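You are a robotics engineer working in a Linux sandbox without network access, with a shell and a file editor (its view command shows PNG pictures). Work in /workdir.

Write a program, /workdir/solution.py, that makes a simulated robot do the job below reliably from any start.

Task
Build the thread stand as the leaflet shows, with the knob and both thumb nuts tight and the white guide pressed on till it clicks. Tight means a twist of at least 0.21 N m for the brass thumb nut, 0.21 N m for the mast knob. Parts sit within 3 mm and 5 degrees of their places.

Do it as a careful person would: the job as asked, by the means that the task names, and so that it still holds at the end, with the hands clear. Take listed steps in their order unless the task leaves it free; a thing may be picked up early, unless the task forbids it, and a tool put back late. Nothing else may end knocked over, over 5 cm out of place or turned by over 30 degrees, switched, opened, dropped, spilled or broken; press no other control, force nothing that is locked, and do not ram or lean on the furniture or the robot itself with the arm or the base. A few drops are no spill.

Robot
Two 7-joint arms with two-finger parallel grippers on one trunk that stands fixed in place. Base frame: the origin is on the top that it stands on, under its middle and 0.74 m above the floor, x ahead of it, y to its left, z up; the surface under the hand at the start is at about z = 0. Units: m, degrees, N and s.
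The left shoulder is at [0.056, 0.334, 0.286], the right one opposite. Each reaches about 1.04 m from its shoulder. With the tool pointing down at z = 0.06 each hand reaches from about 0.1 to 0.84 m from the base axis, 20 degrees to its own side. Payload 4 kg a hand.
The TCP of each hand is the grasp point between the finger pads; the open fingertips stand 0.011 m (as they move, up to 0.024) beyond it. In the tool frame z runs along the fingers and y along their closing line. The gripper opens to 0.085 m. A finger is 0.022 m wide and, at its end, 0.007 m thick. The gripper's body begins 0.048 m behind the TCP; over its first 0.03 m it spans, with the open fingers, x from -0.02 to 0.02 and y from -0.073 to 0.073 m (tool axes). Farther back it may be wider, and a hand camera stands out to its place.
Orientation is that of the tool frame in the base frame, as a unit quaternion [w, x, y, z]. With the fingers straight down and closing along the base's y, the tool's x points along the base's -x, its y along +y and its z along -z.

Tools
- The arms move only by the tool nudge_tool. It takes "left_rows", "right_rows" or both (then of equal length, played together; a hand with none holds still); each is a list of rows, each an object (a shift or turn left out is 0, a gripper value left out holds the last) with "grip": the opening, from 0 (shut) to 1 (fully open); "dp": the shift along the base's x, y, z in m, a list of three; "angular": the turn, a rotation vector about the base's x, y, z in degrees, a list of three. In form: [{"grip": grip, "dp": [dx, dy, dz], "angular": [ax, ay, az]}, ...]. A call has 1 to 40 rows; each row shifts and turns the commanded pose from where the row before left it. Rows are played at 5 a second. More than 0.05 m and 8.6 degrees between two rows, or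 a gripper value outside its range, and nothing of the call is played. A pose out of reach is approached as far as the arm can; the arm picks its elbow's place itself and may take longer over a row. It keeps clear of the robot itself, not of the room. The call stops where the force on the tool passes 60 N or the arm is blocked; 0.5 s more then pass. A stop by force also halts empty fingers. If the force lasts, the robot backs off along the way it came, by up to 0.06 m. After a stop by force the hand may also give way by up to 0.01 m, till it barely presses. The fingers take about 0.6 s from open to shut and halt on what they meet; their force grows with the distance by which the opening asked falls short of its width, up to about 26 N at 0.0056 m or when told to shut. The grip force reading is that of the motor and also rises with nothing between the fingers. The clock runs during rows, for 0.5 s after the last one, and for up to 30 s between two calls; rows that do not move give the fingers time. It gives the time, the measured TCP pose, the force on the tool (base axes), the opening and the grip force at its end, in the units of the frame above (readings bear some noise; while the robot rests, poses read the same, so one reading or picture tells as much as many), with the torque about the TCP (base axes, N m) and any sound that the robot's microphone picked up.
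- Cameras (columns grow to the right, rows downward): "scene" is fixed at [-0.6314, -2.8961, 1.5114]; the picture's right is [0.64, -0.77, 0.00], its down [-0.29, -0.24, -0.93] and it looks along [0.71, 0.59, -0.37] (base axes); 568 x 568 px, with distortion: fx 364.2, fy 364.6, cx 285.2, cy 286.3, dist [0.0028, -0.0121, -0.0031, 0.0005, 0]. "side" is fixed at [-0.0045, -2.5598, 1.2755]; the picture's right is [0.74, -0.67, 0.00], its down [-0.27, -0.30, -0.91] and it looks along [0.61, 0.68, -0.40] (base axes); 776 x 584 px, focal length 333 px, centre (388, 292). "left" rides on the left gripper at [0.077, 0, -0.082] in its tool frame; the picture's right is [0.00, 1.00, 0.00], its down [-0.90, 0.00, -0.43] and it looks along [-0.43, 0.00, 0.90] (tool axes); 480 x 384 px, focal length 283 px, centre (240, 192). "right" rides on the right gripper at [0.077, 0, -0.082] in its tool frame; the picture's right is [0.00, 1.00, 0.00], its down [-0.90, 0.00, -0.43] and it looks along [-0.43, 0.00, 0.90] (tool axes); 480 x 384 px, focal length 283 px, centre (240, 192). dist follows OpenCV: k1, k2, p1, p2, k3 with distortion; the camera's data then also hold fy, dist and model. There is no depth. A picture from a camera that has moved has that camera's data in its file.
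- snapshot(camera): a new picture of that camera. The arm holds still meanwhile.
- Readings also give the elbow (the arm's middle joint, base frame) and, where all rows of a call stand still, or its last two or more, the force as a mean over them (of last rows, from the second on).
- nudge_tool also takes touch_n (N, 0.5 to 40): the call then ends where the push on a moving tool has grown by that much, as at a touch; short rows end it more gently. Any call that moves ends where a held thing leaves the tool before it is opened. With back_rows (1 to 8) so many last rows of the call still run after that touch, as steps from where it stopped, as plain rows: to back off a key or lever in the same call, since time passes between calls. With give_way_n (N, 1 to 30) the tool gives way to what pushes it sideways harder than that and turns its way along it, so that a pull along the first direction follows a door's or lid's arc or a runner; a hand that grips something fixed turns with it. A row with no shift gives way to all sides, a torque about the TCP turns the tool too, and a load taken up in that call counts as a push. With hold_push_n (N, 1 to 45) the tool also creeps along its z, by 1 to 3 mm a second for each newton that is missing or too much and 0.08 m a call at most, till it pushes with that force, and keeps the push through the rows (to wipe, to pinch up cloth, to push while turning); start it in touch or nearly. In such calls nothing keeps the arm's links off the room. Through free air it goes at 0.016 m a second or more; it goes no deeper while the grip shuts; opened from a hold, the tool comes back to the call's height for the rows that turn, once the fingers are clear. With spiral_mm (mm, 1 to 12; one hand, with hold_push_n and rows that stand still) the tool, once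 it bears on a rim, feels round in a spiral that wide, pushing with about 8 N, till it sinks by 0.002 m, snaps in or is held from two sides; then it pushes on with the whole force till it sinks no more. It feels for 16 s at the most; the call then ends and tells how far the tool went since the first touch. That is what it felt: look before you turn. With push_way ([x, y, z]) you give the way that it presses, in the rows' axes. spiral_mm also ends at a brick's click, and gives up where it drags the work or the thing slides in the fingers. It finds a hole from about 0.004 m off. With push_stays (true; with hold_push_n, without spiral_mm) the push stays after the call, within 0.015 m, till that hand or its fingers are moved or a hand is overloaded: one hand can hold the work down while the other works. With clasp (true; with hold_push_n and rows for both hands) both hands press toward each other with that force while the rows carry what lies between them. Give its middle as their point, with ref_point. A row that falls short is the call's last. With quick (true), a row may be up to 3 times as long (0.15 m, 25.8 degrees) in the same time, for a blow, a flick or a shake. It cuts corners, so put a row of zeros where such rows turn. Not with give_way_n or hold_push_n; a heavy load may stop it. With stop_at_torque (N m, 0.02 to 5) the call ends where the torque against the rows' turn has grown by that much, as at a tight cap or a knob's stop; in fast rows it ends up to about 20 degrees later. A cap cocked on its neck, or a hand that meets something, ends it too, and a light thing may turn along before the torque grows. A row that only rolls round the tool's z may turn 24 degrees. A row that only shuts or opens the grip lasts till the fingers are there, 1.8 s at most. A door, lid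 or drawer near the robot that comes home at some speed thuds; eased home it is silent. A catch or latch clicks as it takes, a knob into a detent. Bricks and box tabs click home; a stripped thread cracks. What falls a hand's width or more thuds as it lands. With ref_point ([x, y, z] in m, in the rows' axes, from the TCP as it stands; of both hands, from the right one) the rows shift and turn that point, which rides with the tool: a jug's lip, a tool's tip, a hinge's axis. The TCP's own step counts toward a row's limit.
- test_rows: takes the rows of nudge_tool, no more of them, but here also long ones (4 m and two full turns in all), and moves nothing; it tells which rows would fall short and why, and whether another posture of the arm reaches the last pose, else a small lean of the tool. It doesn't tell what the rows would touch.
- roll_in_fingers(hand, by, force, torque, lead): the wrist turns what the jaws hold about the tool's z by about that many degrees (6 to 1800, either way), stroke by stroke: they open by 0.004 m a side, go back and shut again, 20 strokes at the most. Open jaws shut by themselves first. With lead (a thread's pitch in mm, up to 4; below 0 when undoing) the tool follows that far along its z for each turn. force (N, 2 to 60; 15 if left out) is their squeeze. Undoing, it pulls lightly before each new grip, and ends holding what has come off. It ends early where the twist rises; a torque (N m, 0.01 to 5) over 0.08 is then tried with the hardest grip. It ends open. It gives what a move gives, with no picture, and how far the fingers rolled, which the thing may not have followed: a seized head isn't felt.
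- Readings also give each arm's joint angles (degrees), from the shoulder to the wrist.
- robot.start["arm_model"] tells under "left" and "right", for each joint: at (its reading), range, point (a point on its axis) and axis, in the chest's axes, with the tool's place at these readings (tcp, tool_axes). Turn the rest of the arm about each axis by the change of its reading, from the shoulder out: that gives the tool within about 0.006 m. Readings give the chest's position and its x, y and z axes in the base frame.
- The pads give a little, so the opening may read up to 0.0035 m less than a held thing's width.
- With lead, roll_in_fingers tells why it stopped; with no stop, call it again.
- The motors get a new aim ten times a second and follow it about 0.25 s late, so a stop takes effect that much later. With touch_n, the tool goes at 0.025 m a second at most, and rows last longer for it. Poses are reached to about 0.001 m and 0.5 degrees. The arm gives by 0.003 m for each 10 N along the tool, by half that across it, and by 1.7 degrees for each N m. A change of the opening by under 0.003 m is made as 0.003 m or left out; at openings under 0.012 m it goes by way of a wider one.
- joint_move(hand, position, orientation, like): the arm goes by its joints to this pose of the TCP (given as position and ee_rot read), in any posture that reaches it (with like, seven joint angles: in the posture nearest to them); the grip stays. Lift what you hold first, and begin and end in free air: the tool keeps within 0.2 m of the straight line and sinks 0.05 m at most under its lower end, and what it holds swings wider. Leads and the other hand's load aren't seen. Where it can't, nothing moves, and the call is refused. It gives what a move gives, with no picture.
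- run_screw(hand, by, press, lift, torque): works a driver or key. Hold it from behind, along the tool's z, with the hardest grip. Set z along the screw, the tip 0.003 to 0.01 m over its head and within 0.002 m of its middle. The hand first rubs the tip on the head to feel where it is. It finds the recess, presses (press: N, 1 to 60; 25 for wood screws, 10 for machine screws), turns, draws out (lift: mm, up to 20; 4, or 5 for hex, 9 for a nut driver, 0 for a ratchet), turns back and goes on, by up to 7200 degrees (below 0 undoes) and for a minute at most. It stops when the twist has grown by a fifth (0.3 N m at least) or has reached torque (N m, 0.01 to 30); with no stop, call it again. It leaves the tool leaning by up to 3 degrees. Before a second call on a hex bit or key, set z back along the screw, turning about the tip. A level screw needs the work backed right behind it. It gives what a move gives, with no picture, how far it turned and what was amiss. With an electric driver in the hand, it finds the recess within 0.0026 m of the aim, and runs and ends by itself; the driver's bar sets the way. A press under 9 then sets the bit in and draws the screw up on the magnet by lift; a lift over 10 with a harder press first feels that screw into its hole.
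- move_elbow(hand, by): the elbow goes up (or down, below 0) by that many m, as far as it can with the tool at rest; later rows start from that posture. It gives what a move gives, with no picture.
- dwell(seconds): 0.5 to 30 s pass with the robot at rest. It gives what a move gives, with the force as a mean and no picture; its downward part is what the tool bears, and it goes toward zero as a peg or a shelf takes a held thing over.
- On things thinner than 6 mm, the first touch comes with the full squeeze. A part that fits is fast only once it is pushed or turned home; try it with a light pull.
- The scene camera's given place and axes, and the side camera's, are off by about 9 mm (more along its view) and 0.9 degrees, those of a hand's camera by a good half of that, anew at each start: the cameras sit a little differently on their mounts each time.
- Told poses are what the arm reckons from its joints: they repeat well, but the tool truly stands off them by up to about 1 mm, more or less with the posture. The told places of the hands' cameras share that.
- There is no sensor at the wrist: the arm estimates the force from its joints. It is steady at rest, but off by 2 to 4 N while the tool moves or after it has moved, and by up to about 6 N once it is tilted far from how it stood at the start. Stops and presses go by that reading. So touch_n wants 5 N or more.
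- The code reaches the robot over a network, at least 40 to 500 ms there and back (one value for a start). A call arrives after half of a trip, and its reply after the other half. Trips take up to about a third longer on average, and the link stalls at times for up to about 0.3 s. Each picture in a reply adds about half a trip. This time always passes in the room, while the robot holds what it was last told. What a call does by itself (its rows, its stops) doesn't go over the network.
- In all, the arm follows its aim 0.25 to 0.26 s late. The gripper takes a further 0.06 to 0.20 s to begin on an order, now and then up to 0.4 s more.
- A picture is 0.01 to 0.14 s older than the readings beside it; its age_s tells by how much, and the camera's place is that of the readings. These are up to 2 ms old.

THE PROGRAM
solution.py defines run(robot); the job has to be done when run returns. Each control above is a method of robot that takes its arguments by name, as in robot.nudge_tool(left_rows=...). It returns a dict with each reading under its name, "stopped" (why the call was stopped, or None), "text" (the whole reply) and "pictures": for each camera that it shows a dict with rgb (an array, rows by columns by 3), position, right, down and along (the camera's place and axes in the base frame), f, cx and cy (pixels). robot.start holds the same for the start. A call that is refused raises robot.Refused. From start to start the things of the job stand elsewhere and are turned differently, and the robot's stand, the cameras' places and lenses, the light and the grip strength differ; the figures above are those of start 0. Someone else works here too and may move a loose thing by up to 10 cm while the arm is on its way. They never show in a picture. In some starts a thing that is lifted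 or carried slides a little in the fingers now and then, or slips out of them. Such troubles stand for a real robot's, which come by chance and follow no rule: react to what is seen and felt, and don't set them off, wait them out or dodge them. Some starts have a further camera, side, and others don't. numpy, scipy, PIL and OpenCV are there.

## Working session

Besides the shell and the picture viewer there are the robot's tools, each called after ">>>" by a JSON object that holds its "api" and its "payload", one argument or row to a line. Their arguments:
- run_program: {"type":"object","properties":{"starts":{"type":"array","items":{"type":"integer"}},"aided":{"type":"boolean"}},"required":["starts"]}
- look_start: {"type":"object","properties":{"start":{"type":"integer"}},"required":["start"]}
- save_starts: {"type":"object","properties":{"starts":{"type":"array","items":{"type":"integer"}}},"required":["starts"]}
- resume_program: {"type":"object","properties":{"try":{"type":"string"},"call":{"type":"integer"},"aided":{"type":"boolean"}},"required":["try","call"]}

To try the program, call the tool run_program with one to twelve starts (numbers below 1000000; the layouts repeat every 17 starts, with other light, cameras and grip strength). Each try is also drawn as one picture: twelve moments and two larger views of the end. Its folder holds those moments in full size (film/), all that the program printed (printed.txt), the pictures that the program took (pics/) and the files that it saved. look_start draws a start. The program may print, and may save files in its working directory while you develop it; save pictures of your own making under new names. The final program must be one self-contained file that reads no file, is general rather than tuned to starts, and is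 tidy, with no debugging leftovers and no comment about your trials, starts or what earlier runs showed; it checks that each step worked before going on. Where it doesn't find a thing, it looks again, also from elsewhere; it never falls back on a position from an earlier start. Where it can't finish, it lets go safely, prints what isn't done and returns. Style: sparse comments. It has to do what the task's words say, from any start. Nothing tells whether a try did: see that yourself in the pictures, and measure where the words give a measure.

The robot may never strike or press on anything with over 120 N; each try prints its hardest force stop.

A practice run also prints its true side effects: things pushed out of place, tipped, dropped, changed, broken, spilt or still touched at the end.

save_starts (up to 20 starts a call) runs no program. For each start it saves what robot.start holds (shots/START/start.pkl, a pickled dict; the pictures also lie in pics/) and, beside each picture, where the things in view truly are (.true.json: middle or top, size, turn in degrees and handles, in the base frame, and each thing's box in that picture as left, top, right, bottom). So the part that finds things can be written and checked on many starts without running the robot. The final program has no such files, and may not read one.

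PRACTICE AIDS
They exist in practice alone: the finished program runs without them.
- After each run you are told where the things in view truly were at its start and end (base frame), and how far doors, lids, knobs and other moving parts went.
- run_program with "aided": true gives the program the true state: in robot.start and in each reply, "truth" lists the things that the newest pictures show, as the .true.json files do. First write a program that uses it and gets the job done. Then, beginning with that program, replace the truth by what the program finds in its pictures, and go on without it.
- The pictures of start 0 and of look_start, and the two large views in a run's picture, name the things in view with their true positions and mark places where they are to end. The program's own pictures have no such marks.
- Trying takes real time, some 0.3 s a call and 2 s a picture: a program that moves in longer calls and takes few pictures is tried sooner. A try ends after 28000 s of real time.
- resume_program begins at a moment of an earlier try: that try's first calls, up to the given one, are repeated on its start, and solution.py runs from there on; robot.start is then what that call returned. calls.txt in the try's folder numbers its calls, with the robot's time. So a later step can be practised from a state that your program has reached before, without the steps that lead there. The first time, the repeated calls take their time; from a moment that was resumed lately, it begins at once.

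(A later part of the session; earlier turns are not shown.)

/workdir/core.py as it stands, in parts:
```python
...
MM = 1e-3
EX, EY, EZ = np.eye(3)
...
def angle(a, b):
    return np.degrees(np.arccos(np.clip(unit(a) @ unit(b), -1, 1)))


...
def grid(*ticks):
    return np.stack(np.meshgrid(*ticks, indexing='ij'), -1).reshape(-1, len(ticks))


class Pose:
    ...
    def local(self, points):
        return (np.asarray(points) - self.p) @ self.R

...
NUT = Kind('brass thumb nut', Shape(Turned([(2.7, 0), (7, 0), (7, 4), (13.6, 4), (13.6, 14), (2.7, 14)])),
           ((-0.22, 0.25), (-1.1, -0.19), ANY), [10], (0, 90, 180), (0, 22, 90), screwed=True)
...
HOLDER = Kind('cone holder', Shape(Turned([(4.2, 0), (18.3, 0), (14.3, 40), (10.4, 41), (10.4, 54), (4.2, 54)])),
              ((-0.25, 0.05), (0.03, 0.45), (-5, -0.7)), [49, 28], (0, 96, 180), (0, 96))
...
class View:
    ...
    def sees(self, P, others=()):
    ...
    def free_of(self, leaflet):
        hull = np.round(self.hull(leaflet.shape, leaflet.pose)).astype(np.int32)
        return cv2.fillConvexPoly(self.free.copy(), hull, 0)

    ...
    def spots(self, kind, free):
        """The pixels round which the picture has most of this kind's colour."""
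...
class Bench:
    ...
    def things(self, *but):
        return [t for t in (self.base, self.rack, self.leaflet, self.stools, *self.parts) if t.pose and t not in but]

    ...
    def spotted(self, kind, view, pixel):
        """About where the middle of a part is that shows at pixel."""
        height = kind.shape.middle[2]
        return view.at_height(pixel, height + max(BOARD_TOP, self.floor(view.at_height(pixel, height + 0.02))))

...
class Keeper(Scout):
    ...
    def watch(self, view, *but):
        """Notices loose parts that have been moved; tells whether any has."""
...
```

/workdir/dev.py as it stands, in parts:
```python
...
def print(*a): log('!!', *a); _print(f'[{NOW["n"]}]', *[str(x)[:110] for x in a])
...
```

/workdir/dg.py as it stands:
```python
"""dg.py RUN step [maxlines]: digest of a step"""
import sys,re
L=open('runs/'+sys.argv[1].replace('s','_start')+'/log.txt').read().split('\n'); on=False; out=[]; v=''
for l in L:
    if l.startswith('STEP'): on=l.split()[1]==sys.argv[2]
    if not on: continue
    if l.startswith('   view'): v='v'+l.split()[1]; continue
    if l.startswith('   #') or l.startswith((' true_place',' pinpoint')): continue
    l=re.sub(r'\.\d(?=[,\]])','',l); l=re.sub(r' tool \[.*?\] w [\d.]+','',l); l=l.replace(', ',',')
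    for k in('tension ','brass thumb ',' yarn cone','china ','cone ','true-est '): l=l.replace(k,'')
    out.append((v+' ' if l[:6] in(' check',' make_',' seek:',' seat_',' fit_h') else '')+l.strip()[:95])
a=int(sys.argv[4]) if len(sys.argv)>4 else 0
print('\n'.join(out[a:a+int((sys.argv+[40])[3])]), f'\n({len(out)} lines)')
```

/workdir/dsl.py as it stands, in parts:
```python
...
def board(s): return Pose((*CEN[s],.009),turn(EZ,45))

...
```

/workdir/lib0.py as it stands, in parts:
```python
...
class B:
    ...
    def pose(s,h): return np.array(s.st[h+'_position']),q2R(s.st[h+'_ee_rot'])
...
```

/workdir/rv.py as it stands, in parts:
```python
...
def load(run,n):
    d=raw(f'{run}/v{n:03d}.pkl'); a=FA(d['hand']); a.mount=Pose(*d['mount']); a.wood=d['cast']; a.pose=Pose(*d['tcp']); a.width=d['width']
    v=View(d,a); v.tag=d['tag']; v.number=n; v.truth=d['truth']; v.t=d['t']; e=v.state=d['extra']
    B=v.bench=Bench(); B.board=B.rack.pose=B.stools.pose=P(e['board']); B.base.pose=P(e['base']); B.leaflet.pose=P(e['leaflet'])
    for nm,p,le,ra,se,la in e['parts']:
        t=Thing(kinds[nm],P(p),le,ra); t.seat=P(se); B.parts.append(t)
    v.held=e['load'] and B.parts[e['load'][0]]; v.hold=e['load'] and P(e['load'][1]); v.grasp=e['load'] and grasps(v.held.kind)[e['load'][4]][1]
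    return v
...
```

>>> {"api": "run_program", "payload": {
  "starts": [76,77,78,79,80,81,82,83,84,85,86,87]
}}

```text
start 76: the program ran to its end; ended at 992 s after 418 calls; force stops 0; side effects: none; picture: runs/028_start76/film.png
truly, at the start (base frame, m): cork pad middle [0.404, -0.183, 0.014], turned 111.0 degrees; tension disc middle [0.387, -0.04, 0.021], turned 45.0 degrees; tension disc middle [0.343, -0.084, 0.021], turned 45.0 degrees; purple yarn cone middle [0.129, -0.209, 0.056], turned -39.0 degrees; cork pad middle [0.599, 0.282, 0.014], turned 42.0 degrees; tension disc middle [0.606, 0.179, 0.021], turned 45.0 degrees; cone holder middle [0.564, 0.376, 0.032], turned -60.0 degrees; tension disc middle [0.65, 0.223, 0.021], turned 45.0 degrees; tension spring middle [0.691, 0.264, 0.028], turned 45.0 degrees; green mast middle [0.308, -0.23, 0.075], turned 45.0 degrees; orange yarn cone middle [0.634, 0.455, 0.061], turned -70.0 degrees; silver mast middle [0.795, 0.258, 0.079], turned 45.0 degrees; guide arm middle [0.56, 0.006, 0.022], turned 45.0 degrees; china guide middle [0.458, -0.074, 0.018], turned 171.0 degrees; mast knob middle [0.518, 0.241, 0.021], turned 85.0 degrees; brass thumb nut middle [0.686, -0.018, 0.007], turned 31.0 degrees
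truly, at the end (base frame, m): cork pad middle [0.404, 0.069, 0.028], turned 147.0 degrees; tension disc middle [0.463, 0.009, 0.04], turned 53.0 degrees; purple yarn cone middle [0.404, 0.068, 0.089], turned 12.0 degrees; cork pad middle [0.497, 0.161, 0.028], turned 43.0 degrees; cone holder middle [0.498, 0.161, 0.06], turned -115.0 degrees; tension disc middle [0.557, 0.102, 0.04], turned 23.0 degrees; green mast middle [0.451, 0.115, 0.092], turned 43.0 degrees; orange yarn cone middle [0.499, 0.161, 0.089], turned -113.0 degrees; silver mast middle [0.451, 0.115, 0.206], turned 44.0 degrees; guide arm middle [0.451, 0.115, 0.262], turned 45.0 degrees; china guide middle [0.51, 0.055, 0.045], turned -54.0 degrees; mast knob middle [0.451, 0.115, 0.279], turned 136.0 degrees; brass thumb nut middle [0.557, 0.102, 0.067], turned -121.0 degrees; brass thumb nut middle [0.464, 0.009, 0.067], turned 90.0 degrees
truly, parts that move: brown carton back bottom flap turns from 90 (shut) to 0 (open) degrees: 0 at the start, 0 to 0 on the way, 0 at the end; brown carton left bottom flap turns from 90 (shut) to 0 (open) degrees: 0 at the start, 0 to 0 on the way, 0 at the end
[416] The thread stand is built.

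start 77: the program ran to its end; ended at 1181 s after 507 calls; force stops 0; side effects: none; picture: runs/028_start77/film.png
truly, at the start (base frame, m): cone holder middle [0.392, -0.081, 0.036], turned -164.0 degrees; cork pad middle [0.201, -0.189, 0.005], turned -159.0 degrees; tension disc middle [0.387, 0.03, 0.021], turned 45.0 degrees; purple yarn cone middle [0.15, -0.034, 0.065], turned -133.0 degrees; cork pad middle [0.745, 0.146, 0.005], turned -13.0 degrees; tension disc middle [0.606, 0.25, 0.021], turned 45.0 degrees; cone holder middle [0.691, 0.257, 0.036], turned 129.0 degrees; tension disc middle [0.65, 0.293, 0.021], turned 45.0 degrees; tension spring middle [0.691, 0.334, 0.028], turned 45.0 degrees; green mast middle [0.308, -0.159, 0.075], turned 45.0 degrees; orange yarn cone middle [0.504, 0.506, 0.056], turned 52.0 degrees; silver mast middle [0.795, 0.329, 0.079], turned 45.0 degrees; guide arm middle [0.56, 0.076, 0.022], turned 45.0 degrees; china guide middle [0.353, 0.183, 0.018], turned 74.0 degrees; mast knob middle [0.547, 0.337, 0.021], turned -75.0 degrees; brass thumb nut middle [0.872, 0.354, 0.007], turned 103.0 degrees
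truly, at the end (base frame, m): cone holder middle [0.404, 0.139, 0.06], turned -165.0 degrees; cork pad middle [0.497, 0.232, 0.028], turned -115.0 degrees; tension disc middle [0.463, 0.08, 0.04], turned 17.0 degrees; purple yarn cone middle [0.404, 0.139, 0.089], turned 158.0 degrees; cork pad middle [0.405, 0.139, 0.028], turned -61.0 degrees; cone holder middle [0.497, 0.232, 0.06], turned 149.0 degrees; tension disc middle [0.557, 0.173, 0.04], turned 45.0 degrees; green mast middle [0.451, 0.186, 0.092], turned 45.0 degrees; orange yarn cone middle [0.497, 0.231, 0.089], turned 52.0 degrees; silver mast middle [0.451, 0.186, 0.206], turned -135.0 degrees; guide arm middle [0.451, 0.186, 0.262], turned 45.0 degrees; china guide middle [0.51, 0.126, 0.045], turned -60.0 degrees; mast knob middle [0.451, 0.186, 0.279], turned 163.0 degrees; brass thumb nut middle [0.464, 0.08, 0.067], turned -123.0 degrees; brass thumb nut middle [0.557, 0.173, 0.067], turned -172.0 degrees; thread stand leaflet middle [0.307, 0.332, 0.133], turned 44.0 degrees
truly, parts that move: brown carton left bottom flap turns from 90 (shut) to 0 (open) degrees: 0 at the start, 0 to 0 on the way, 0 at the end; brown carton back bottom flap turns from 90 (shut) to 0 (open) degrees: 0 at the start, 0 to 0 on the way, 0 at the end
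[176] the brass thumb nut did not come up
[192] the grip on the brass thumb nut is amiss
[266] the fingers met something by the brass thumb nut
[272] the brass thumb nut is not where it was
[505] The thread stand is built.

start 78: the program ran to its end; ended at 1137 s after 415 calls; force stops 0; side effects: none; picture: runs/028_start78/film.png
truly, at the start (base frame, m): cone holder middle [0.272, -0.067, 0.036], turned -135.0 degrees; cork pad middle [0.39, -0.182, 0.014], turned 18.0 degrees; tension disc middle [0.387, -0.04, 0.021], turned 45.0 degrees; tension disc middle [0.343, -0.084, 0.021], turned 45.0 degrees; purple yarn cone middle [0.172, -0.084, 0.065], turned -98.0 degrees; cork pad middle [0.742, 0.064, 0.005], turned 66.0 degrees; tension disc middle [0.606, 0.179, 0.021], turned 45.0 degrees; cone holder middle [0.679, -0.017, 0.027], turned 79.0 degrees; tension disc middle [0.65, 0.223, 0.021], turned 45.0 degrees; tension spring middle [0.691, 0.264, 0.028], turned 45.0 degrees; green mast middle [0.308, -0.23, 0.075], turned 45.0 degrees; orange yarn cone middle [0.588, 0.367, 0.065], turned 27.0 degrees; silver mast middle [0.795, 0.258, 0.079], turned 45.0 degrees; guide arm middle [0.56, 0.006, 0.022], turned 45.0 degrees; mast knob middle [0.653, 0.093, 0.021], turned 94.0 degrees; brass thumb nut middle [0.847, 0.184, 0.007], turned 80.0 degrees
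truly, at the end (base frame, m): cone holder middle [0.405, 0.069, 0.06], turned -166.0 degrees; tension disc middle [0.464, 0.009, 0.04], turned 61.0 degrees; purple yarn cone middle [0.405, 0.069, 0.089], turned -137.0 degrees; cork pad middle [0.498, 0.162, 0.028], turned 104.0 degrees; tension disc middle [0.557, 0.102, 0.04], turned 28.0 degrees; green mast middle [0.451, 0.115, 0.092], turned 43.0 degrees; orange yarn cone middle [0.498, 0.162, 0.089], turned 27.0 degrees; silver mast middle [0.452, 0.115, 0.206], turned 45.0 degrees; guide arm middle [0.452, 0.115, 0.262], turned 45.0 degrees; china guide middle [0.511, 0.055, 0.045], turned -50.0 degrees; mast knob middle [0.452, 0.115, 0.279], turned 122.0 degrees; brass thumb nut middle [0.464, 0.009, 0.067], turned 46.0 degrees; brass thumb nut middle [0.557, 0.102, 0.067], turned 138.0 degrees
truly, parts that move: brown carton back bottom flap turns from 90 (shut) to 0 (open) degrees: 0 at the start, 0 to 0 on the way, 0 at the end; brown carton left bottom flap turns from 90 (shut) to 0 (open) degrees: 0 at the start, 0 to 0 on the way, 0 at the end
[413] The thread stand is built.

start 79: the program ran to its end; ended at 1219 s after 437 calls; force stops 0; side effects: none; picture: runs/028_start79/film.png
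truly, at the start (base frame, m): cone holder middle [0.363, -0.215, 0.036], turned 122.0 degrees; cork pad middle [0.282, -0.296, 0.012], turned -137.0 degrees; tension disc middle [0.387, -0.04, 0.021], turned 45.0 degrees; tension disc middle [0.343, -0.084, 0.021], turned 45.0 degrees; purple yarn cone middle [0.154, -0.2, 0.06], turned 56.0 degrees; cork pad middle [0.63, -0.049, 0.005], turned 58.0 degrees; tension disc middle [0.606, 0.179, 0.021], turned 45.0 degrees; cone holder middle [0.672, 0.483, 0.027], turned 68.0 degrees; tension disc middle [0.65, 0.223, 0.021], turned 45.0 degrees; tension spring middle [0.691, 0.264, 0.028], turned 45.0 degrees; green mast middle [0.308, -0.23, 0.075], turned 45.0 degrees; orange yarn cone middle [0.766, 0.325, 0.065], turned -76.0 degrees; silver mast middle [0.795, 0.258, 0.079], turned 45.0 degrees; guide arm middle [0.56, 0.006, 0.022], turned 45.0 degrees; china guide middle [0.314, 0.064, 0.018], turned -93.0 degrees; mast knob middle [0.676, 0.117, 0.021], turned 20.0 degrees
truly, at the end (base frame, m): cork pad middle [0.498, 0.161, 0.028], turned -170.0 degrees; tension disc middle [0.465, 0.008, 0.04], turned 15.0 degrees; purple yarn cone middle [0.405, 0.069, 0.089], turned 141.0 degrees; cork pad middle [0.405, 0.068, 0.028], turned 68.0 degrees; tension disc middle [0.558, 0.102, 0.04], turned 33.0 degrees; green mast middle [0.451, 0.114, 0.092], turned 134.0 degrees; orange yarn cone middle [0.498, 0.161, 0.089], turned -56.0 degrees; silver mast middle [0.451, 0.114, 0.206], turned 47.0 degrees; guide arm middle [0.452, 0.114, 0.262], turned 45.0 degrees; china guide middle [0.511, 0.055, 0.045], turned 15.0 degrees; mast knob middle [0.451, 0.114, 0.279], turned 71.0 degrees; brass thumb nut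 middle [0.558, 0.102, 0.067], turned -84.0 degrees; brass thumb nut middle [0.464, 0.008, 0.067], turned -87.0 degrees; thread stand leaflet middle [0.316, 0.291, 0.133], turned 49.0 degrees
truly, parts that move: brown carton back bottom flap turns from 90 (shut) to 0 (open) degrees: 0 at the start, 0 to 0 on the way, 0 at the end; brown carton left bottom flap turns from 90 (shut) to 0 (open) degrees: 0 at the start, 0 to 0 on the way, 0 at the end
[272] the cork pad is not where it was
[435] The thread stand is built.

start 80: the program ran to its end; ended at 1259 s after 489 calls; force stops 0; side effects: none; picture: runs/028_start80/film.png
truly, at the start (base frame, m): cone holder middle [0.117, -0.178, 0.019], turned -56.0 degrees; purple yarn cone middle [0.246, 0.0, 0.065], turned 1.0 degrees; cork pad middle [0.741, 0.443, 0.005], turned 0.0 degrees; tension disc middle [0.571, 0.214, 0.021], turned 45.0 degrees; cone holder middle [0.81, 0.276, 0.036], turned 178.0 degrees; tension disc middle [0.614, 0.258, 0.021], turned 45.0 degrees; tension spring middle [0.655, 0.299, 0.028], turned 45.0 degrees; green mast middle [0.272, -0.194, 0.075], turned 45.0 degrees; orange yarn cone middle [0.468, 0.525, 0.056], turned -173.0 degrees; silver mast middle [0.76, 0.293, 0.079], turned 45.0 degrees; guide arm middle [0.525, 0.041, 0.022], turned 45.0 degrees; mast knob middle [0.494, 0.294, 0.021], turned -33.0 degrees; brass thumb nut middle [0.538, -0.054, 0.007], turned 100.0 degrees; thread stand leaflet middle [0.289, 0.308, 0.133], turned 45.0 degrees; thread stand base middle [0.438, 0.127, 0.054], turned 45.0 degrees; thread stand board middle [0.453, 0.113, 0.015], turned 45.0 degrees
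truly, at the end (base frame, m): cone holder middle [0.37, 0.104, 0.06], turned 178.0 degrees; cork pad middle [0.37, 0.104, 0.028], turned -126.0 degrees; tension disc middle [0.428, 0.044, 0.04], turned 13.0 degrees; purple yarn cone middle [0.37, 0.104, 0.089], turned 21.0 degrees; cork pad middle [0.463, 0.197, 0.028], turned 40.0 degrees; cone holder middle [0.463, 0.196, 0.06], turned 130.0 degrees; tension disc middle [0.522, 0.137, 0.04], turned 12.0 degrees; green mast middle [0.416, 0.15, 0.092], turned 44.0 degrees; orange yarn cone middle [0.462, 0.196, 0.089], turned -173.0 degrees; silver mast middle [0.416, 0.15, 0.206], turned -45.0 degrees; guide arm middle [0.416, 0.15, 0.262], turned 45.0 degrees; china guide middle [0.475, 0.091, 0.045], turned 136.0 degrees; mast knob middle [0.416, 0.15, 0.279], turned -163.0 degrees; brass thumb nut middle [0.522, 0.137, 0.067], turned -118.0 degrees; brass thumb nut middle [0.429, 0.044, 0.067], turned -165.0 degrees; thread stand leaflet middle [0.289, 0.308, 0.133], turned 45.0 degrees
truly, parts that move: brown carton back bottom flap turns from 90 (shut) to 0 (open) degrees: 0 at the start, 0 to 0 on the way, 0 at the end; brown carton back wall turns from 90 (shut) to 0 (open) degrees: 178 at the start, 178 to 178 on the way, 178 at the end; brown carton left bottom flap turns from 90 (shut) to 0 (open) degrees: 0 at the start, 0 to 0 on the way, 0 at the end; brown carton front bottom flap turns from 90 (shut) to 0 (open) degrees: 0 at the start, 0 to 0 on the way, 0 at the end
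[42] the china guide is not where it was
[487] The thread stand is built.

start 81: the program ran to its end; ended at 1713 s after 923 calls; force stops 0; side effects: none; picture: runs/028_start81/film.png
truly, at the start (base frame, m): cone holder middle [0.173, -0.009, 0.036], turned -155.0 degrees; cork pad middle [0.358, -0.095, 0.014], turned -167.0 degrees; tension disc middle [0.387, 0.03, 0.021], turned 45.0 degrees; tension disc middle [0.343, -0.013, 0.021], turned 45.0 degrees; purple yarn cone middle [0.054, -0.12, 0.023], turned -61.0 degrees; cork pad middle [0.666, 0.529, 0.013], turned 49.0 degrees; tension disc middle [0.606, 0.25, 0.021], turned 45.0 degrees; cone holder middle [0.73, 0.17, 0.032], turned -120.0 degrees; tension disc middle [0.65, 0.293, 0.021], turned 45.0 degrees; tension spring middle [0.691, 0.334, 0.028], turned 45.0 degrees; green mast middle [0.308, -0.159, 0.075], turned 45.0 degrees; orange yarn cone middle [0.737, 0.443, 0.065], turned -179.0 degrees; silver mast middle [0.795, 0.329, 0.079], turned 45.0 degrees; guide arm middle [0.56, 0.076, 0.022], turned 45.0 degrees; mast knob middle [0.555, 0.315, 0.021], turned 45.0 degrees; brass thumb nut middle [0.226, -0.103, 0.016], turned 107.0 degrees
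truly, at the end (base frame, m): cone holder middle [0.173, -0.009, 0.036], turned -155.0 degrees; cork pad middle [0.358, -0.094, 0.014], turned -167.0 degrees; tension disc middle [0.464, 0.08, 0.035], turned 36.0 degrees; tension disc middle [0.464, 0.08, 0.04], turned 16.0 degrees; purple yarn cone middle [0.054, -0.12, 0.023], turned -61.0 degrees; cork pad middle [0.667, 0.531, 0.013], turned 50.0 degrees; cone holder middle [0.714, 0.145, 0.027], turned -149.0 degrees; tension disc middle [0.557, 0.173, 0.04], turned 10.0 degrees; tension spring middle [0.557, 0.173, 0.051], turned 12.0 degrees; green mast middle [0.308, -0.159, 0.075], turned 45.0 degrees; orange yarn cone middle [0.737, 0.443, 0.065], turned -179.0 degrees; silver mast middle [0.796, 0.329, 0.079], turned 45.0 degrees; guide arm middle [0.56, 0.077, 0.022], turned 45.0 degrees; china guide middle [0.511, 0.127, 0.045], turned -29.0 degrees; mast knob middle [0.555, 0.315, 0.021], turned 45.0 degrees; brass thumb nut middle [0.464, 0.08, 0.067], turned 153.0 degrees
[210] the brass thumb nut slipped out
[276] the brass thumb nut is not to be found
[340] the brass thumb nut is not to be found
[405] the brass thumb nut is not to be found
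[469] the brass thumb nut is not to be found
[533] the brass thumb nut is not to be found
[598] the brass thumb nut is not to be found
[662] the brass thumb nut is not to be found
[726] the brass thumb nut is not to be found
[791] the brass thumb nut is not to be found
[855] the brass thumb nut is not to be found
[919] the brass thumb nut is not to be found
[921] Stopped: the brass thumb nut could not be fitted. Not done: brass thumb nut, cork pad, cork pad, cone holder, cone holder, purple yarn cone, orange yarn cone, green mast,

start 82: the program ran to its end; ended at 1128 s after 463 calls; force stops 0; side effects: none; picture: runs/028_start82/film.png
truly, at the start (base frame, m): cone holder middle [0.181, -0.148, 0.027], turned -25.0 degrees; cork pad middle [0.382, -0.144, 0.014], turned -88.0 degrees; tension disc middle [0.387, 0.03, 0.021], turned 45.0 degrees; purple yarn cone middle [0.189, -0.005, 0.065], turned -158.0 degrees; cork pad middle [0.655, 0.031, 0.005], turned -109.0 degrees; tension disc middle [0.606, 0.25, 0.021], turned 45.0 degrees; cone holder middle [0.61, 0.33, 0.036], turned -169.0 degrees; tension disc middle [0.65, 0.293, 0.021], turned 45.0 degrees; tension spring middle [0.691, 0.334, 0.028], turned 45.0 degrees; green mast middle [0.308, -0.159, 0.075], turned 45.0 degrees; orange yarn cone middle [0.88, 0.319, 0.061], turned 137.0 degrees; silver mast middle [0.795, 0.329, 0.079], turned 45.0 degrees; guide arm middle [0.56, 0.076, 0.022], turned 45.0 degrees; china guide middle [0.362, 0.191, 0.018], turned -77.0 degrees; mast knob middle [0.52, 0.323, 0.021], turned 130.0 degrees; brass thumb nut middle [0.733, 0.45, 0.016], turned 97.0 degrees
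truly, at the end (base frame, m): cone holder middle [0.498, 0.232, 0.06], turned 44.0 degrees; cork pad middle [0.497, 0.232, 0.028], turned -144.0 degrees; tension disc middle [0.464, 0.079, 0.04], turned 46.0 degrees; purple yarn cone middle [0.405, 0.138, 0.089], turned -128.0 degrees; cork pad middle [0.404, 0.139, 0.028], turned -108.0 degrees; tension disc middle [0.557, 0.173, 0.04], turned 47.0 degrees; green mast middle [0.451, 0.186, 0.092], turned 134.0 degrees; orange yarn cone middle [0.497, 0.231, 0.089], turned -171.0 degrees; silver mast middle [0.45, 0.185, 0.206], turned 45.0 degrees; guide arm middle [0.45, 0.185, 0.262], turned 44.0 degrees; china guide middle [0.51, 0.126, 0.045], turned 32.0 degrees; mast knob middle [0.45, 0.185, 0.279], turned -176.0 degrees; brass thumb nut middle [0.463, 0.079, 0.067], turned -157.0 degrees; brass thumb nut middle [0.557, 0.173, 0.067], turned 179.0 degrees; thread stand leaflet middle [0.328, 0.355, 0.133], turned 45.0 degrees
truly, parts that move: brown carton back bottom flap turns from 90 (shut) to 0 (open) degrees: 0 at the start, 0 to 0 on the way, 0 at the end; brown carton left bottom flap turns from 90 (shut) to 0 (open) degrees: 0 at the start, 0 to 0 on the way, 0 at the end
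[173] the brass thumb nut is not where it was
[461] The thread stand is built.

start 83: the program ran to its end; ended at 1219 s after 468 calls; force stops 0; side effects: none; picture: runs/028_start83/film.png
truly, at the start (base frame, m): cone holder middle [0.262, -0.078, 0.036], turned 48.0 degrees; cork pad middle [0.39, -0.162, 0.014], turned -116.0 degrees; tension disc middle [0.387, -0.04, 0.021], turned 45.0 degrees; tension disc middle [0.343, -0.084, 0.021], turned 45.0 degrees; purple yarn cone middle [0.106, -0.191, 0.056], turned -85.0 degrees; cork pad middle [0.557, -0.132, 0.005], turned -110.0 degrees; tension disc middle [0.606, 0.179, 0.021], turned 45.0 degrees; cone holder middle [0.607, 0.332, 0.036], turned -115.0 degrees; tension disc middle [0.65, 0.223, 0.021], turned 45.0 degrees; tension spring middle [0.691, 0.264, 0.028], turned 45.0 degrees; green mast middle [0.308, -0.23, 0.075], turned 45.0 degrees; orange yarn cone middle [0.809, 0.103, 0.056], turned -38.0 degrees; silver mast middle [0.795, 0.258, 0.079], turned 45.0 degrees; guide arm middle [0.56, 0.006, 0.022], turned 45.0 degrees; china guide middle [0.333, 0.039, 0.018], turned 39.0 degrees; mast knob middle [0.676, 0.124, 0.021], turned 87.0 degrees
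truly, at the end (base frame, m): cork pad middle [0.405, 0.068, 0.028], turned -124.0 degrees; tension disc middle [0.465, 0.009, 0.04], turned 67.0 degrees; purple yarn cone middle [0.404, 0.066, 0.089], turned -85.0 degrees; cone holder middle [0.497, 0.161, 0.06], turned -134.0 degrees; tension disc middle [0.557, 0.102, 0.04], turned 24.0 degrees; green mast middle [0.451, 0.114, 0.092], turned 43.0 degrees; orange yarn cone middle [0.497, 0.16, 0.089], turned 2.0 degrees; silver mast middle [0.451, 0.114, 0.206], turned 45.0 degrees; guide arm middle [0.451, 0.114, 0.262], turned 45.0 degrees; china guide middle [0.511, 0.055, 0.045], turned -107.0 degrees; mast knob middle [0.451, 0.114, 0.279], turned 141.0 degrees; brass thumb nut middle [0.464, 0.008, 0.067], turned 74.0 degrees; brass thumb nut middle [0.557, 0.102, 0.067], turned 164.0 degrees
truly, parts that move: brown carton left bottom flap turns from 90 (shut) to 0 (open) degrees: 0 at the start, 0 to 0 on the way, 0 at the end; brown carton back wall turns from 90 (shut) to 0 (open) degrees: 178 at the start, 178 to 178 on the way, 178 at the end; brown carton back bottom flap turns from 90 (shut) to 0 (open) degrees: 0 at the start, 0 to 0 on the way, 0 at the end
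[466] The thread stand is built.

start 84: the program ran to its end; ended at 1221 s after 510 calls; force stops 0; side effects: none; picture: runs/028_start84/film.png
truly, at the start (base frame, m): cone holder middle [0.152, -0.173, 0.015], turned 129.0 degrees; cork pad middle [0.423, -0.11, 0.014], turned 109.0 degrees; purple yarn cone middle [0.214, -0.278, 0.024], turned 128.0 degrees; cork pad middle [0.54, -0.079, 0.005], turned -30.0 degrees; tension disc middle [0.606, 0.25, 0.021], turned 45.0 degrees; cone holder middle [0.572, 0.397, 0.036], turned -52.0 degrees; tension disc middle [0.65, 0.293, 0.021], turned 45.0 degrees; green mast middle [0.308, -0.159, 0.075], turned 45.0 degrees; orange yarn cone middle [0.699, 0.408, 0.065], turned -42.0 degrees; silver mast middle [0.795, 0.329, 0.079], turned 45.0 degrees; china guide middle [0.429, 0.269, 0.018], turned -141.0 degrees; mast knob middle [0.531, 0.301, 0.021], turned -103.0 degrees; brass thumb nut middle [0.83, 0.404, 0.007], turned -110.0 degrees; thread stand leaflet middle [0.266, 0.292, 0.133], turned 44.0 degrees; thread stand base middle [0.474, 0.163, 0.054], turned 45.0 degrees; thread stand board middle [0.488, 0.148, 0.015], turned 45.0 degrees
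truly, at the end (base frame, m): cone holder middle [0.498, 0.232, 0.06], turned 71.0 degrees; tension disc middle [0.464, 0.08, 0.04], turned 15.0 degrees; purple yarn cone middle [0.406, 0.138, 0.089], turned 150.0 degrees; cork pad middle [0.498, 0.232, 0.028], turned -5.0 degrees; tension disc middle [0.558, 0.173, 0.04], turned 16.0 degrees; green mast middle [0.451, 0.185, 0.092], turned 134.0 degrees; orange yarn cone middle [0.499, 0.232, 0.089], turned -102.0 degrees; silver mast middle [0.451, 0.185, 0.206], turned -135.0 degrees; guide arm middle [0.451, 0.185, 0.262], turned 45.0 degrees; china guide middle [0.511, 0.126, 0.045], turned -35.0 degrees; mast knob middle [0.451, 0.185, 0.279], turned -46.0 degrees; brass thumb nut middle [0.464, 0.079, 0.067], turned -94.0 degrees; brass thumb nut middle [0.558, 0.173, 0.067], turned -42.0 degrees; thread stand leaflet middle [0.266, 0.292, 0.133], turned 44.0 degrees
truly, parts that move: brown carton back bottom flap turns from 90 (shut) to 0 (open) degrees: 0 at the start, 0 to 0 on the way, 0 at the end; brown carton left bottom flap turns from 90 (shut) to 0 (open) degrees: 0 at the start, 0 to 0 on the way, 0 at the end
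[508] The thread stand is built.

start 85: the program ran to its end; ended at 1495 s after 769 calls; force stops 0; side effects: stand nut1 on the floor; picture: runs/028_start85/film.png
truly, at the start (base frame, m): cone holder middle [0.194, -0.181, 0.027], turned -156.0 degrees; cork pad middle [0.433, -0.107, 0.014], turned 45.0 degrees; tension disc middle [0.422, -0.005, 0.021], turned 45.0 degrees; tension disc middle [0.378, -0.049, 0.021], turned 45.0 degrees; purple yarn cone middle [0.228, -0.095, 0.065], turned -38.0 degrees; tension spring middle [0.337, -0.09, 0.028], turned 45.0 degrees; cork pad middle [0.809, 0.401, 0.013], turned 61.0 degrees; tension disc middle [0.641, 0.214, 0.021], turned 45.0 degrees; cone holder middle [0.725, 0.427, 0.036], turned -26.0 degrees; tension disc middle [0.685, 0.258, 0.021], turned 45.0 degrees; tension spring middle [0.726, 0.299, 0.028], turned 45.0 degrees; green mast middle [0.343, -0.194, 0.075], turned 45.0 degrees; orange yarn cone middle [0.706, 0.033, 0.056], turned -78.0 degrees; silver mast middle [0.831, 0.293, 0.079], turned 45.0 degrees; guide arm middle [0.595, 0.041, 0.022], turned 45.0 degrees; china guide middle [0.358, 0.01, 0.018], turned 122.0 degrees
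truly, at the end (base frame, m): cone holder middle [0.194, -0.181, 0.027], turned -156.0 degrees; cork pad middle [0.433, -0.107, 0.014], turned 45.0 degrees; tension disc middle [0.499, 0.044, 0.035], turned 27.0 degrees; tension disc middle [0.499, 0.044, 0.04], turned 15.0 degrees; purple yarn cone middle [0.228, -0.095, 0.065], turned -38.0 degrees; tension disc middle [0.593, 0.138, 0.04], turned 17.0 degrees; tension spring middle [0.592, 0.136, 0.051], turned 8.0 degrees; green mast middle [0.343, -0.194, 0.075], turned 45.0 degrees; orange yarn cone middle [0.706, 0.033, 0.056], turned -78.0 degrees; silver mast middle [0.831, 0.294, 0.079], turned 45.0 degrees; guide arm middle [0.595, 0.041, 0.022], turned 45.0 degrees; china guide middle [0.546, 0.091, 0.045], turned -49.0 degrees; mast knob middle [0.586, 0.304, 0.021], turned -117.0 degrees; brass thumb nut middle [0.499, 0.044, 0.067], turned 46.0 degrees
truly, parts that move: brown carton back bottom flap turns from 90 (shut) to 0 (open) degrees: 0 at the start, 0 to 0 on the way, 0 at the end; brown carton left bottom flap turns from 90 (shut) to 0 (open) degrees: 0 at the start, 0 to 0 on the way, 0 at the end
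[217] the brass thumb nut is not where it was
[246] the brass thumb nut slipped out
[312] the brass thumb nut is not to be found
[376] the brass thumb nut is not to be found
[440] the brass thumb nut is not to be found
[504] the brass thumb nut is not to be found
[572] the brass thumb nut is not to be found
[636] the brass thumb nut is not to be found
[701] the brass thumb nut is not to be found
[765] the brass thumb nut is not to be found
[767] Stopped: the brass thumb nut could not be fitted. Not done: brass thumb nut, cork pad, cork pad, cone holder, cone holder, purple yarn cone, orange yarn cone, green mast,

start 86: the program ran to its end; ended at 1589 s after 613 calls; force stops 0; side effects: none; picture: runs/028_start86/film.png
truly, at the start (base frame, m): cone holder middle [0.273, -0.265, 0.027], turned -106.0 degrees; tension disc middle [0.422, -0.005, 0.021], turned 45.0 degrees; tension disc middle [0.378, -0.049, 0.021], turned 45.0 degrees; purple yarn cone middle [0.323, -0.004, 0.065], turned -130.0 degrees; tension spring middle [0.337, -0.09, 0.028], turned 45.0 degrees; cork pad middle [0.893, 0.211, 0.005], turned -53.0 degrees; tension disc middle [0.641, 0.214, 0.021], turned 45.0 degrees; cone holder middle [0.568, 0.452, 0.015], turned -114.0 degrees; tension disc middle [0.685, 0.258, 0.021], turned 45.0 degrees; tension spring middle [0.726, 0.299, 0.028], turned 45.0 degrees; green mast middle [0.343, -0.194, 0.075], turned 45.0 degrees; orange yarn cone middle [0.761, 0.482, 0.056], turned -106.0 degrees; silver mast middle [0.831, 0.293, 0.079], turned 45.0 degrees; guide arm middle [0.595, 0.041, 0.022], turned 45.0 degrees; china guide middle [0.491, 0.259, 0.018], turned 97.0 degrees; mast knob middle [0.697, 0.136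, 0.021], turned -137.0 degrees
truly, at the end (base frame, m): cone holder middle [0.533, 0.196, 0.06], turned -109.0 degrees; tension disc middle [0.499, 0.044, 0.04], turned 66.0 degrees; purple yarn cone middle [0.441, 0.103, 0.089], turned -100.0 degrees; tension disc middle [0.592, 0.138, 0.035], turned 47.0 degrees; cone holder middle [0.44, 0.104, 0.06], turned -175.0 degrees; tension disc middle [0.593, 0.137, 0.04], turned 42.0 degrees; green mast middle [0.486, 0.15, 0.092], turned -46.0 degrees; orange yarn cone middle [0.533, 0.196, 0.089], turned -175.0 degrees; silver mast middle [0.486, 0.15, 0.206], turned -45.0 degrees; guide arm middle [0.486, 0.15, 0.262], turned 45.0 degrees; china guide middle [0.546, 0.091, 0.045], turned -55.0 degrees; mast knob middle [0.486, 0.15, 0.279], turned 50.0 degrees; brass thumb nut middle [0.499, 0.044, 0.067], turned -138.0 degrees; brass thumb nut middle [0.592, 0.138, 0.067], turned -127.0 degrees; thread stand leaflet middle [0.294, 0.267, 0.133], turned 47.0 degrees
truly, parts that move: brown carton back bottom flap turns from 90 (shut) to 0 (open) degrees: 0 at the start, 0 to 0 on the way, 0 at the end; brown carton left bottom flap turns from 90 (shut) to 0 (open) degrees: 0 at the start, 0 to 0 on the way, 0 at the end
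[89] the tension disc did not come up
[249] the brass thumb nut slipped out
[377] the cone holder did not come up
[469] the green mast does not go on
[611] The thread stand is built.

start 87: the program ran to its end; ended at 1323 s after 469 calls; force stops 0; side effects: none; picture: runs/028_start87/film.png
truly, at the start (base frame, m): cone holder middle [0.276, 0.035, 0.036], turned 1.0 degrees; cork pad middle [0.407, -0.166, 0.014], turned -41.0 degrees; tension disc middle [0.422, -0.005, 0.021], turned 45.0 degrees; tension disc middle [0.378, -0.049, 0.021], turned 45.0 degrees; purple yarn cone middle [0.211, -0.182, 0.06], turned 168.0 degrees; tension spring middle [0.337, -0.09, 0.028], turned 45.0 degrees; cork pad middle [0.614, 0.363, 0.014], turned -142.0 degrees; tension disc middle [0.641, 0.214, 0.021], turned 45.0 degrees; cone holder middle [0.914, 0.259, 0.027], turned 12.0 degrees; tension disc middle [0.685, 0.258, 0.021], turned 45.0 degrees; tension spring middle [0.726, 0.299, 0.028], turned 45.0 degrees; green mast middle [0.343, -0.194, 0.075], turned 45.0 degrees; orange yarn cone middle [0.715, 0.438, 0.065], turned -43.0 degrees; silver mast middle [0.831, 0.293, 0.079], turned 45.0 degrees; guide arm middle [0.595, 0.041, 0.022], turned 45.0 degrees; china guide middle [0.495, 0.271, 0.018], turned 160.0 degrees
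truly, at the end (base frame, m): cone holder middle [0.441, 0.104, 0.06], turned 3.0 degrees; cork pad middle [0.441, 0.104, 0.028], turned -5.0 degrees; tension disc middle [0.5, 0.044, 0.04], turned 67.0 degrees; purple yarn cone middle [0.441, 0.104, 0.089], turned -96.0 degrees; cork pad middle [0.533, 0.197, 0.028], turned -150.0 degrees; cone holder middle [0.534, 0.197, 0.06], turned -30.0 degrees; tension disc middle [0.593, 0.137, 0.04], turned 15.0 degrees; green mast middle [0.487, 0.15, 0.092], turned 132.0 degrees; orange yarn cone middle [0.534, 0.196, 0.089], turned -73.0 degrees; silver mast middle [0.487, 0.15, 0.206], turned 135.0 degrees; guide arm middle [0.487, 0.15, 0.262], turned 45.0 degrees; china guide middle [0.546, 0.091, 0.045], turned -51.0 degrees; mast knob middle [0.487, 0.15, 0.279], turned -142.0 degrees; brass thumb nut middle [0.5, 0.044, 0.067], turned -149.0 degrees; brass thumb nut middle [0.593, 0.138, 0.067], turned 117.0 degrees; thread stand leaflet middle [0.313, 0.286, 0.133], turned 42.0 degrees
[202] the brass thumb nut did not come up
[467] The thread stand is built.
```

```bash
cd /workdir; python3 dg.py 028s81 8 14; sed -n '/STEP 8/,/slipped out/p' runs/028_start81/log.txt | cut -c1-140; python3 dg.py 028s85 8 14; sed -n '/STEP 8/,/slipped out/p' runs/028_start85/log.txt | tail -14| cut -c1-140
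```

```text
STEP 8 nut after call 201 t455.6 cpu 44
v55 check: True nut [305,-130,7] t1 s0.86
plan: left cost 54 tilt 15 to [-160,-100,0] (3s)
!! the nut slipped out
follow_base: [0,0,0] 0.0
!! the nut is not to be found
follow_base: [0,0,0] 0.0
!! the nut is not to be found
follow_base: [0,0,0] 0.0
!! the nut is not to be found
follow_base: [0,0,0] 0.0
!! the nut is not to be found
follow_base: [0,0,0] 0.0
!! the nut is not to be found 
(30 lines)
STEP 8 brass thumb nut after call 201 t455.6 cpu 44
   #202 t458.7 r9 [229.8, -130.4, 85.5] F[0.9, -2.5, -0.9] w85.3 J3,7 2,9 e0.39  
   view 55 #203 look_at
 check: True brass thumb nut [305.3, -130.5, 7.7] t1 s0.86 
 plan: left cost 54 tilt 15 tool [-5.0, 0.0, 28.8] w 27.2 to [-160.0, -100.0, 0.0] (3s)
   #204 t468.2 r24 [-479.3, -345.6, 290.8] F[-0.4, 0.1, -0.1] w85.3 J3,7 18,3 e0.70  
   #205 t472.6 l15 [289.8, -121.6, 73.7] F[-0.6, 0.2, 0.9] w41.5 J3,7 14,-23 e0.52  
   view 56 #206 take
 pinpoint: [-0.4, -0.2, -0.8] 1.1deg like 0.87 
   #207 t476.0 l12 [300.5, -127.3, 29.4] F[-1.5, 0.2, 1.4] w41.5 J3,7 13,-22 e0.48 {'touch_n': 9} 
   #208 t477.7 l1 [300.2, -127.3, 29.7] F[-1.3, -0.5, 1.2] w27.2 J3,7 13,-22 e0.49  
   #209 t479.0 l3 [301.0, -127.6, 59.5] F[-0.5, 0.8, -0.1] w27.2 J3,7 13,-22 e0.50  
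   #210 t481.0 l19 [185.7, -164.0, 195.8] F[-1.5, 2.4, -1.0] w0.0 J3,7 14,-29 e0.57  {'stopped': 'row 7 (: the held thing left the tool; the
!! the brass thumb nut slipped out
STEP 8 nut after call 197 t461.8 cpu 47
v54 check: True nut [260,-185,-2] t1 s0.92
plan: left cost 45 tilt 15 to [-80,-200,-9] (2s)
v56 fit_held: [0,0,0] [-0,-1,-0] e0.62
lower: left 0.5 of 0,off [-0,0]
v57 check: True nut [-80,-199,-2] t0 s0.90
v58 check: True nut [-80,-199,-1] t2 s0.91
plan: left cost 30 tilt 0 to [66,-52,50]
!! the nut is not where it was
follow_base: [0,0,0] 0.0
v61 check: False nut [-14,-255,-2] t1 s0.90
v62 check: True nut [-14,-255,-2] t1 s0.76
plan: right cost 28 tilt 0 to [-80,-200,-9]
v64 fit_held: [-0,0,-0] [-0,1,-0] e0.88 
(39 lines)
 check: True brass thumb nut [-79.9, -199.6, -2.2] t1 s0.95 
   #238 t558.5 r2 [-103.4, -185.7, 102.4] F[-0.6, -0.5, 1.1] w85.2 J3,7 -19,-22 e0.58  
   view 66 #239 look_at
 check: True brass thumb nut [-79.9, -199.8, -2.1] t1 s0.93 
 plan: left cost 34 tilt 0 tool [0.0, 0.0, 30.9] w 27.2 to [66.0, -52.0, 50.8] 
   #240 t562.3 r12 [-477.9, -295.8, 291.6] F[-0.4, -0.9, 1.5] w85.2 J3,7 -12,0 e0.71  
   #241 t567.5 l22 [-79.8, -200.2, 66.8] F[-1.3, -0.1, 0.6] w41.6 J3,7 -15,67 e0.48  
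   view 67 #242 take
 pinpoint: [-0.0, 0.3, -0.1] 0.2deg like 0.88 
   #243 t570.7 l12 [-79.8, -199.7, 21.8] F[-0.2, -0.9, 0.9] w41.6 J3,7 -14,66 e0.46 {'touch_n': 9} 
   #244 t572.2 l1 [-79.8, -199.7, 22.0] F[-0.2, -0.9, 0.8] w28.0 J3,7 -14,66 e0.46  
   #245 t573.6 l4 [-80.4, -200.0, 52.0] F[1.4, -0.1, -1.6] w28.0 J3,7 -15,66 e0.48  
   #246 t575.6 l31 [-51.3, -182.0, 155.0] F[0.5, -0.2, -1.0] w0.0 J3,7 -9,37 e0.52  {'stopped': 'row 7 (: the held thing left the tool; the 
!! the brass thumb nut slipped out
```

```bash
cd /workdir && ls runs/028_start81 runs/028_start81/film | grep -v "^v[0-9]\|^state" | head -30; export OMP_NUM_THREADS=1; python3 rv.py 028_start81 4 0.6 -57 -58 -59 -60 -61 -62 -63 -64 -65 -66 -67 -68
```

```text
runs/028_start81:
calls.txt
film
film.png
log.txt
pics
printed.txt
solution.py

runs/028_start81/film:
00_0s.png
01_46s.png
02_108s.png
03_158s.png
04_272s.png
05_381s.png
06_591s.png
07_820s.png
08_1017s.png
09_1192s.png
10_1470s.png
11_1713s.png
```

View /workdir/v.png

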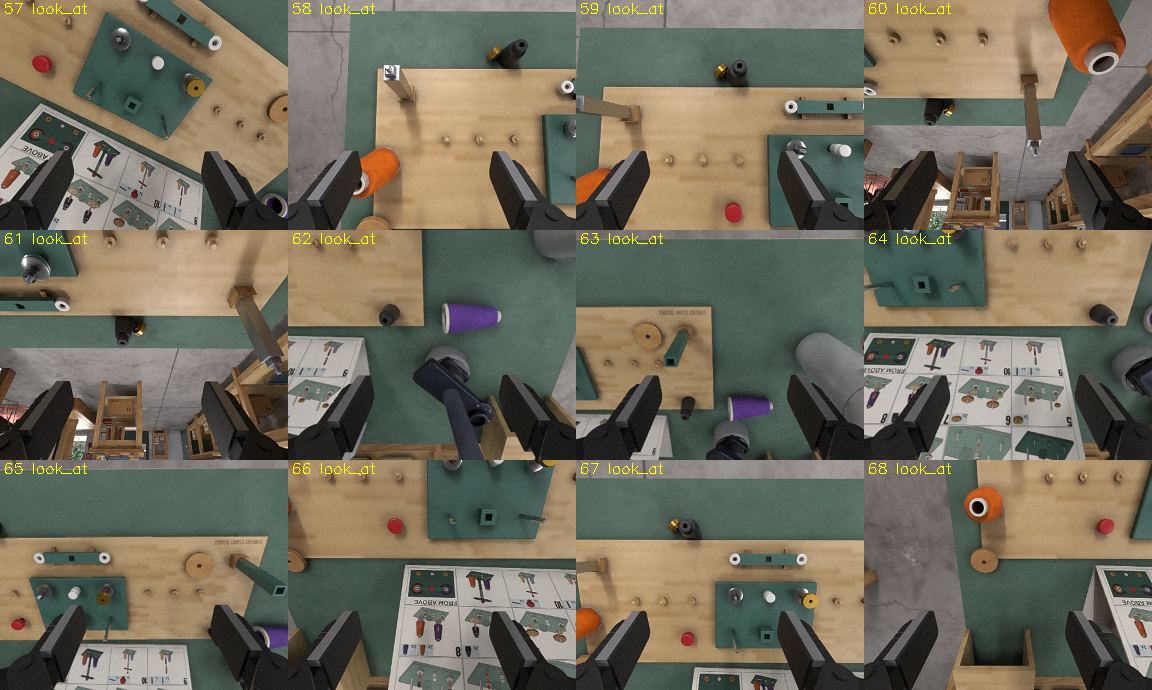

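```bash
cd /workdir && export OMP_NUM_THREADS=1; cat > t59.py <<'E'
from rv import *
for n in (58,59,60,61,67):
    v=load('runs/028_start81',n); b=v.bench; U=lambda p:np.round(b.board.local(p)/MM).tolist()
    sp=v.spots(NUT,v.free_of(b.leaflet))[:3]
    print(n,[(U(b.spotted(NUT,v,s)),round(v.sees(b.spotted(NUT,v,s)+grid((-1,0,1),(-1,0,1),[0])*NUT.width/3,b.things()).mean(),2)) for s,_ in sp],[U(t.middle) for t in b.parts if t.kind is HOLDER])
    K=Keeper.__new__(Keeper); K.bench=b; print('  ',K.watch(v),[(t.kind.name[-6:],t.pose and (U(t.middle),round(angle(t.pose.z,EZ)),round(t.score,2))) for t in b.parts if t.kind in(HOLDER,NUT) and not t.seat])
E
python3 t59.py | sed 's/np.float64//g'; cat t43.py | head -30
```

```text
58 [([185.0, -186.0, 7.0], (0.11))] [[186.0, -176.0, 24.0], [-334.0, 91.0, 27.0]]
   True [('holder', ([156.0, -182.0, 18.0], 0, (0.76))), ('holder', ([-334.0, 91.0, 27.0], 1, 0)), ('mb nut', ([184.0, -186.0, 5.0], 89, (0.58)))]
59 [([186.0, -187.0, 7.0], (0.0))] [[186.0, -176.0, 24.0], [-334.0, 91.0, 27.0]]
   True [('holder', ([157.0, -183.0, 18.0], 0, (0.67))), ('holder', ([-334.0, 91.0, 27.0], 1, 0)), ('mb nut', ([184.0, -187.0, 5.0], 89, (0.6)))]
60 [([748.0, -604.0, 7.0], (1.0)), ([188.0, -184.0, 7.0], (0.11)), ([339.0, -100.0, 7.0], (0.44))] [[186.0, -176.0, 24.0], [-334.0, 91.0, 27.0]]
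   True [('holder', ([157.0, -182.0, 18.0], 0, (0.57))), ('holder', ([-334.0, 91.0, 27.0], 1, 0)), ('mb nut', None)]
61 [([343.0, -100.0, 7.0], (0.44)), ([731.0, -754.0, 7.0], (1.0)), ([690.0, -645.0, 7.0], (1.0))] [[186.0, -176.0, 24.0], [-334.0, 91.0, 27.0]]
   True [('holder', ([157.0, -183.0, 18.0], 1, (0.61))), ('holder', ([-334.0, 91.0, 27.0], 1, 0)), ('mb nut', ([184.0, -188.0, 5.0], 90, (0.54)))]
67 [([188.0, -188.0, 7.0], (0.33)), ([-85.0, -39.0, 20.0], (0.0))] [[186.0, -176.0, 24.0], [-334.0, 91.0, 27.0]]
   True [('holder', ([157.0, -183.0, 18.0], 1, (0.6))), ('holder', ([-334.0, 91.0, 27.0], 1, 0)), ('mb nut', ([188.0, -190.0, 5.0], 90, (0.54)))]
import glob,re,collections
R=collections.defaultdict(list)
for run in sorted(glob.glob('runs/01[78]_start*')+glob.glob('runs/02[01]_start*')):
    L=open(run+'/log.txt').read().split('\n'); o=None; pend=None; forced=False
    for i,l in enumerate(L):
        m=re.match(r' (check: \w+|seek:) (.*?) (\[.*?\]) t(\d+)',l)
        if l.startswith('DROP'): forced=True
        if l.startswith('!!') and ('slipped' in l or 'come up' in l): pend=o
        if m:
            p=[round(x) for x in eval(m[3])]
            if pend: R[m[2][-12:]].append(('' if forced else '*')+f'{pend[0]},{pend[1]}>{p[0]},{p[1]},{p[2]}t{m[4]}'); pend=None; forced=False
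            o=p
for k,x in R.items(): print(k,':',' '.join(x))
```

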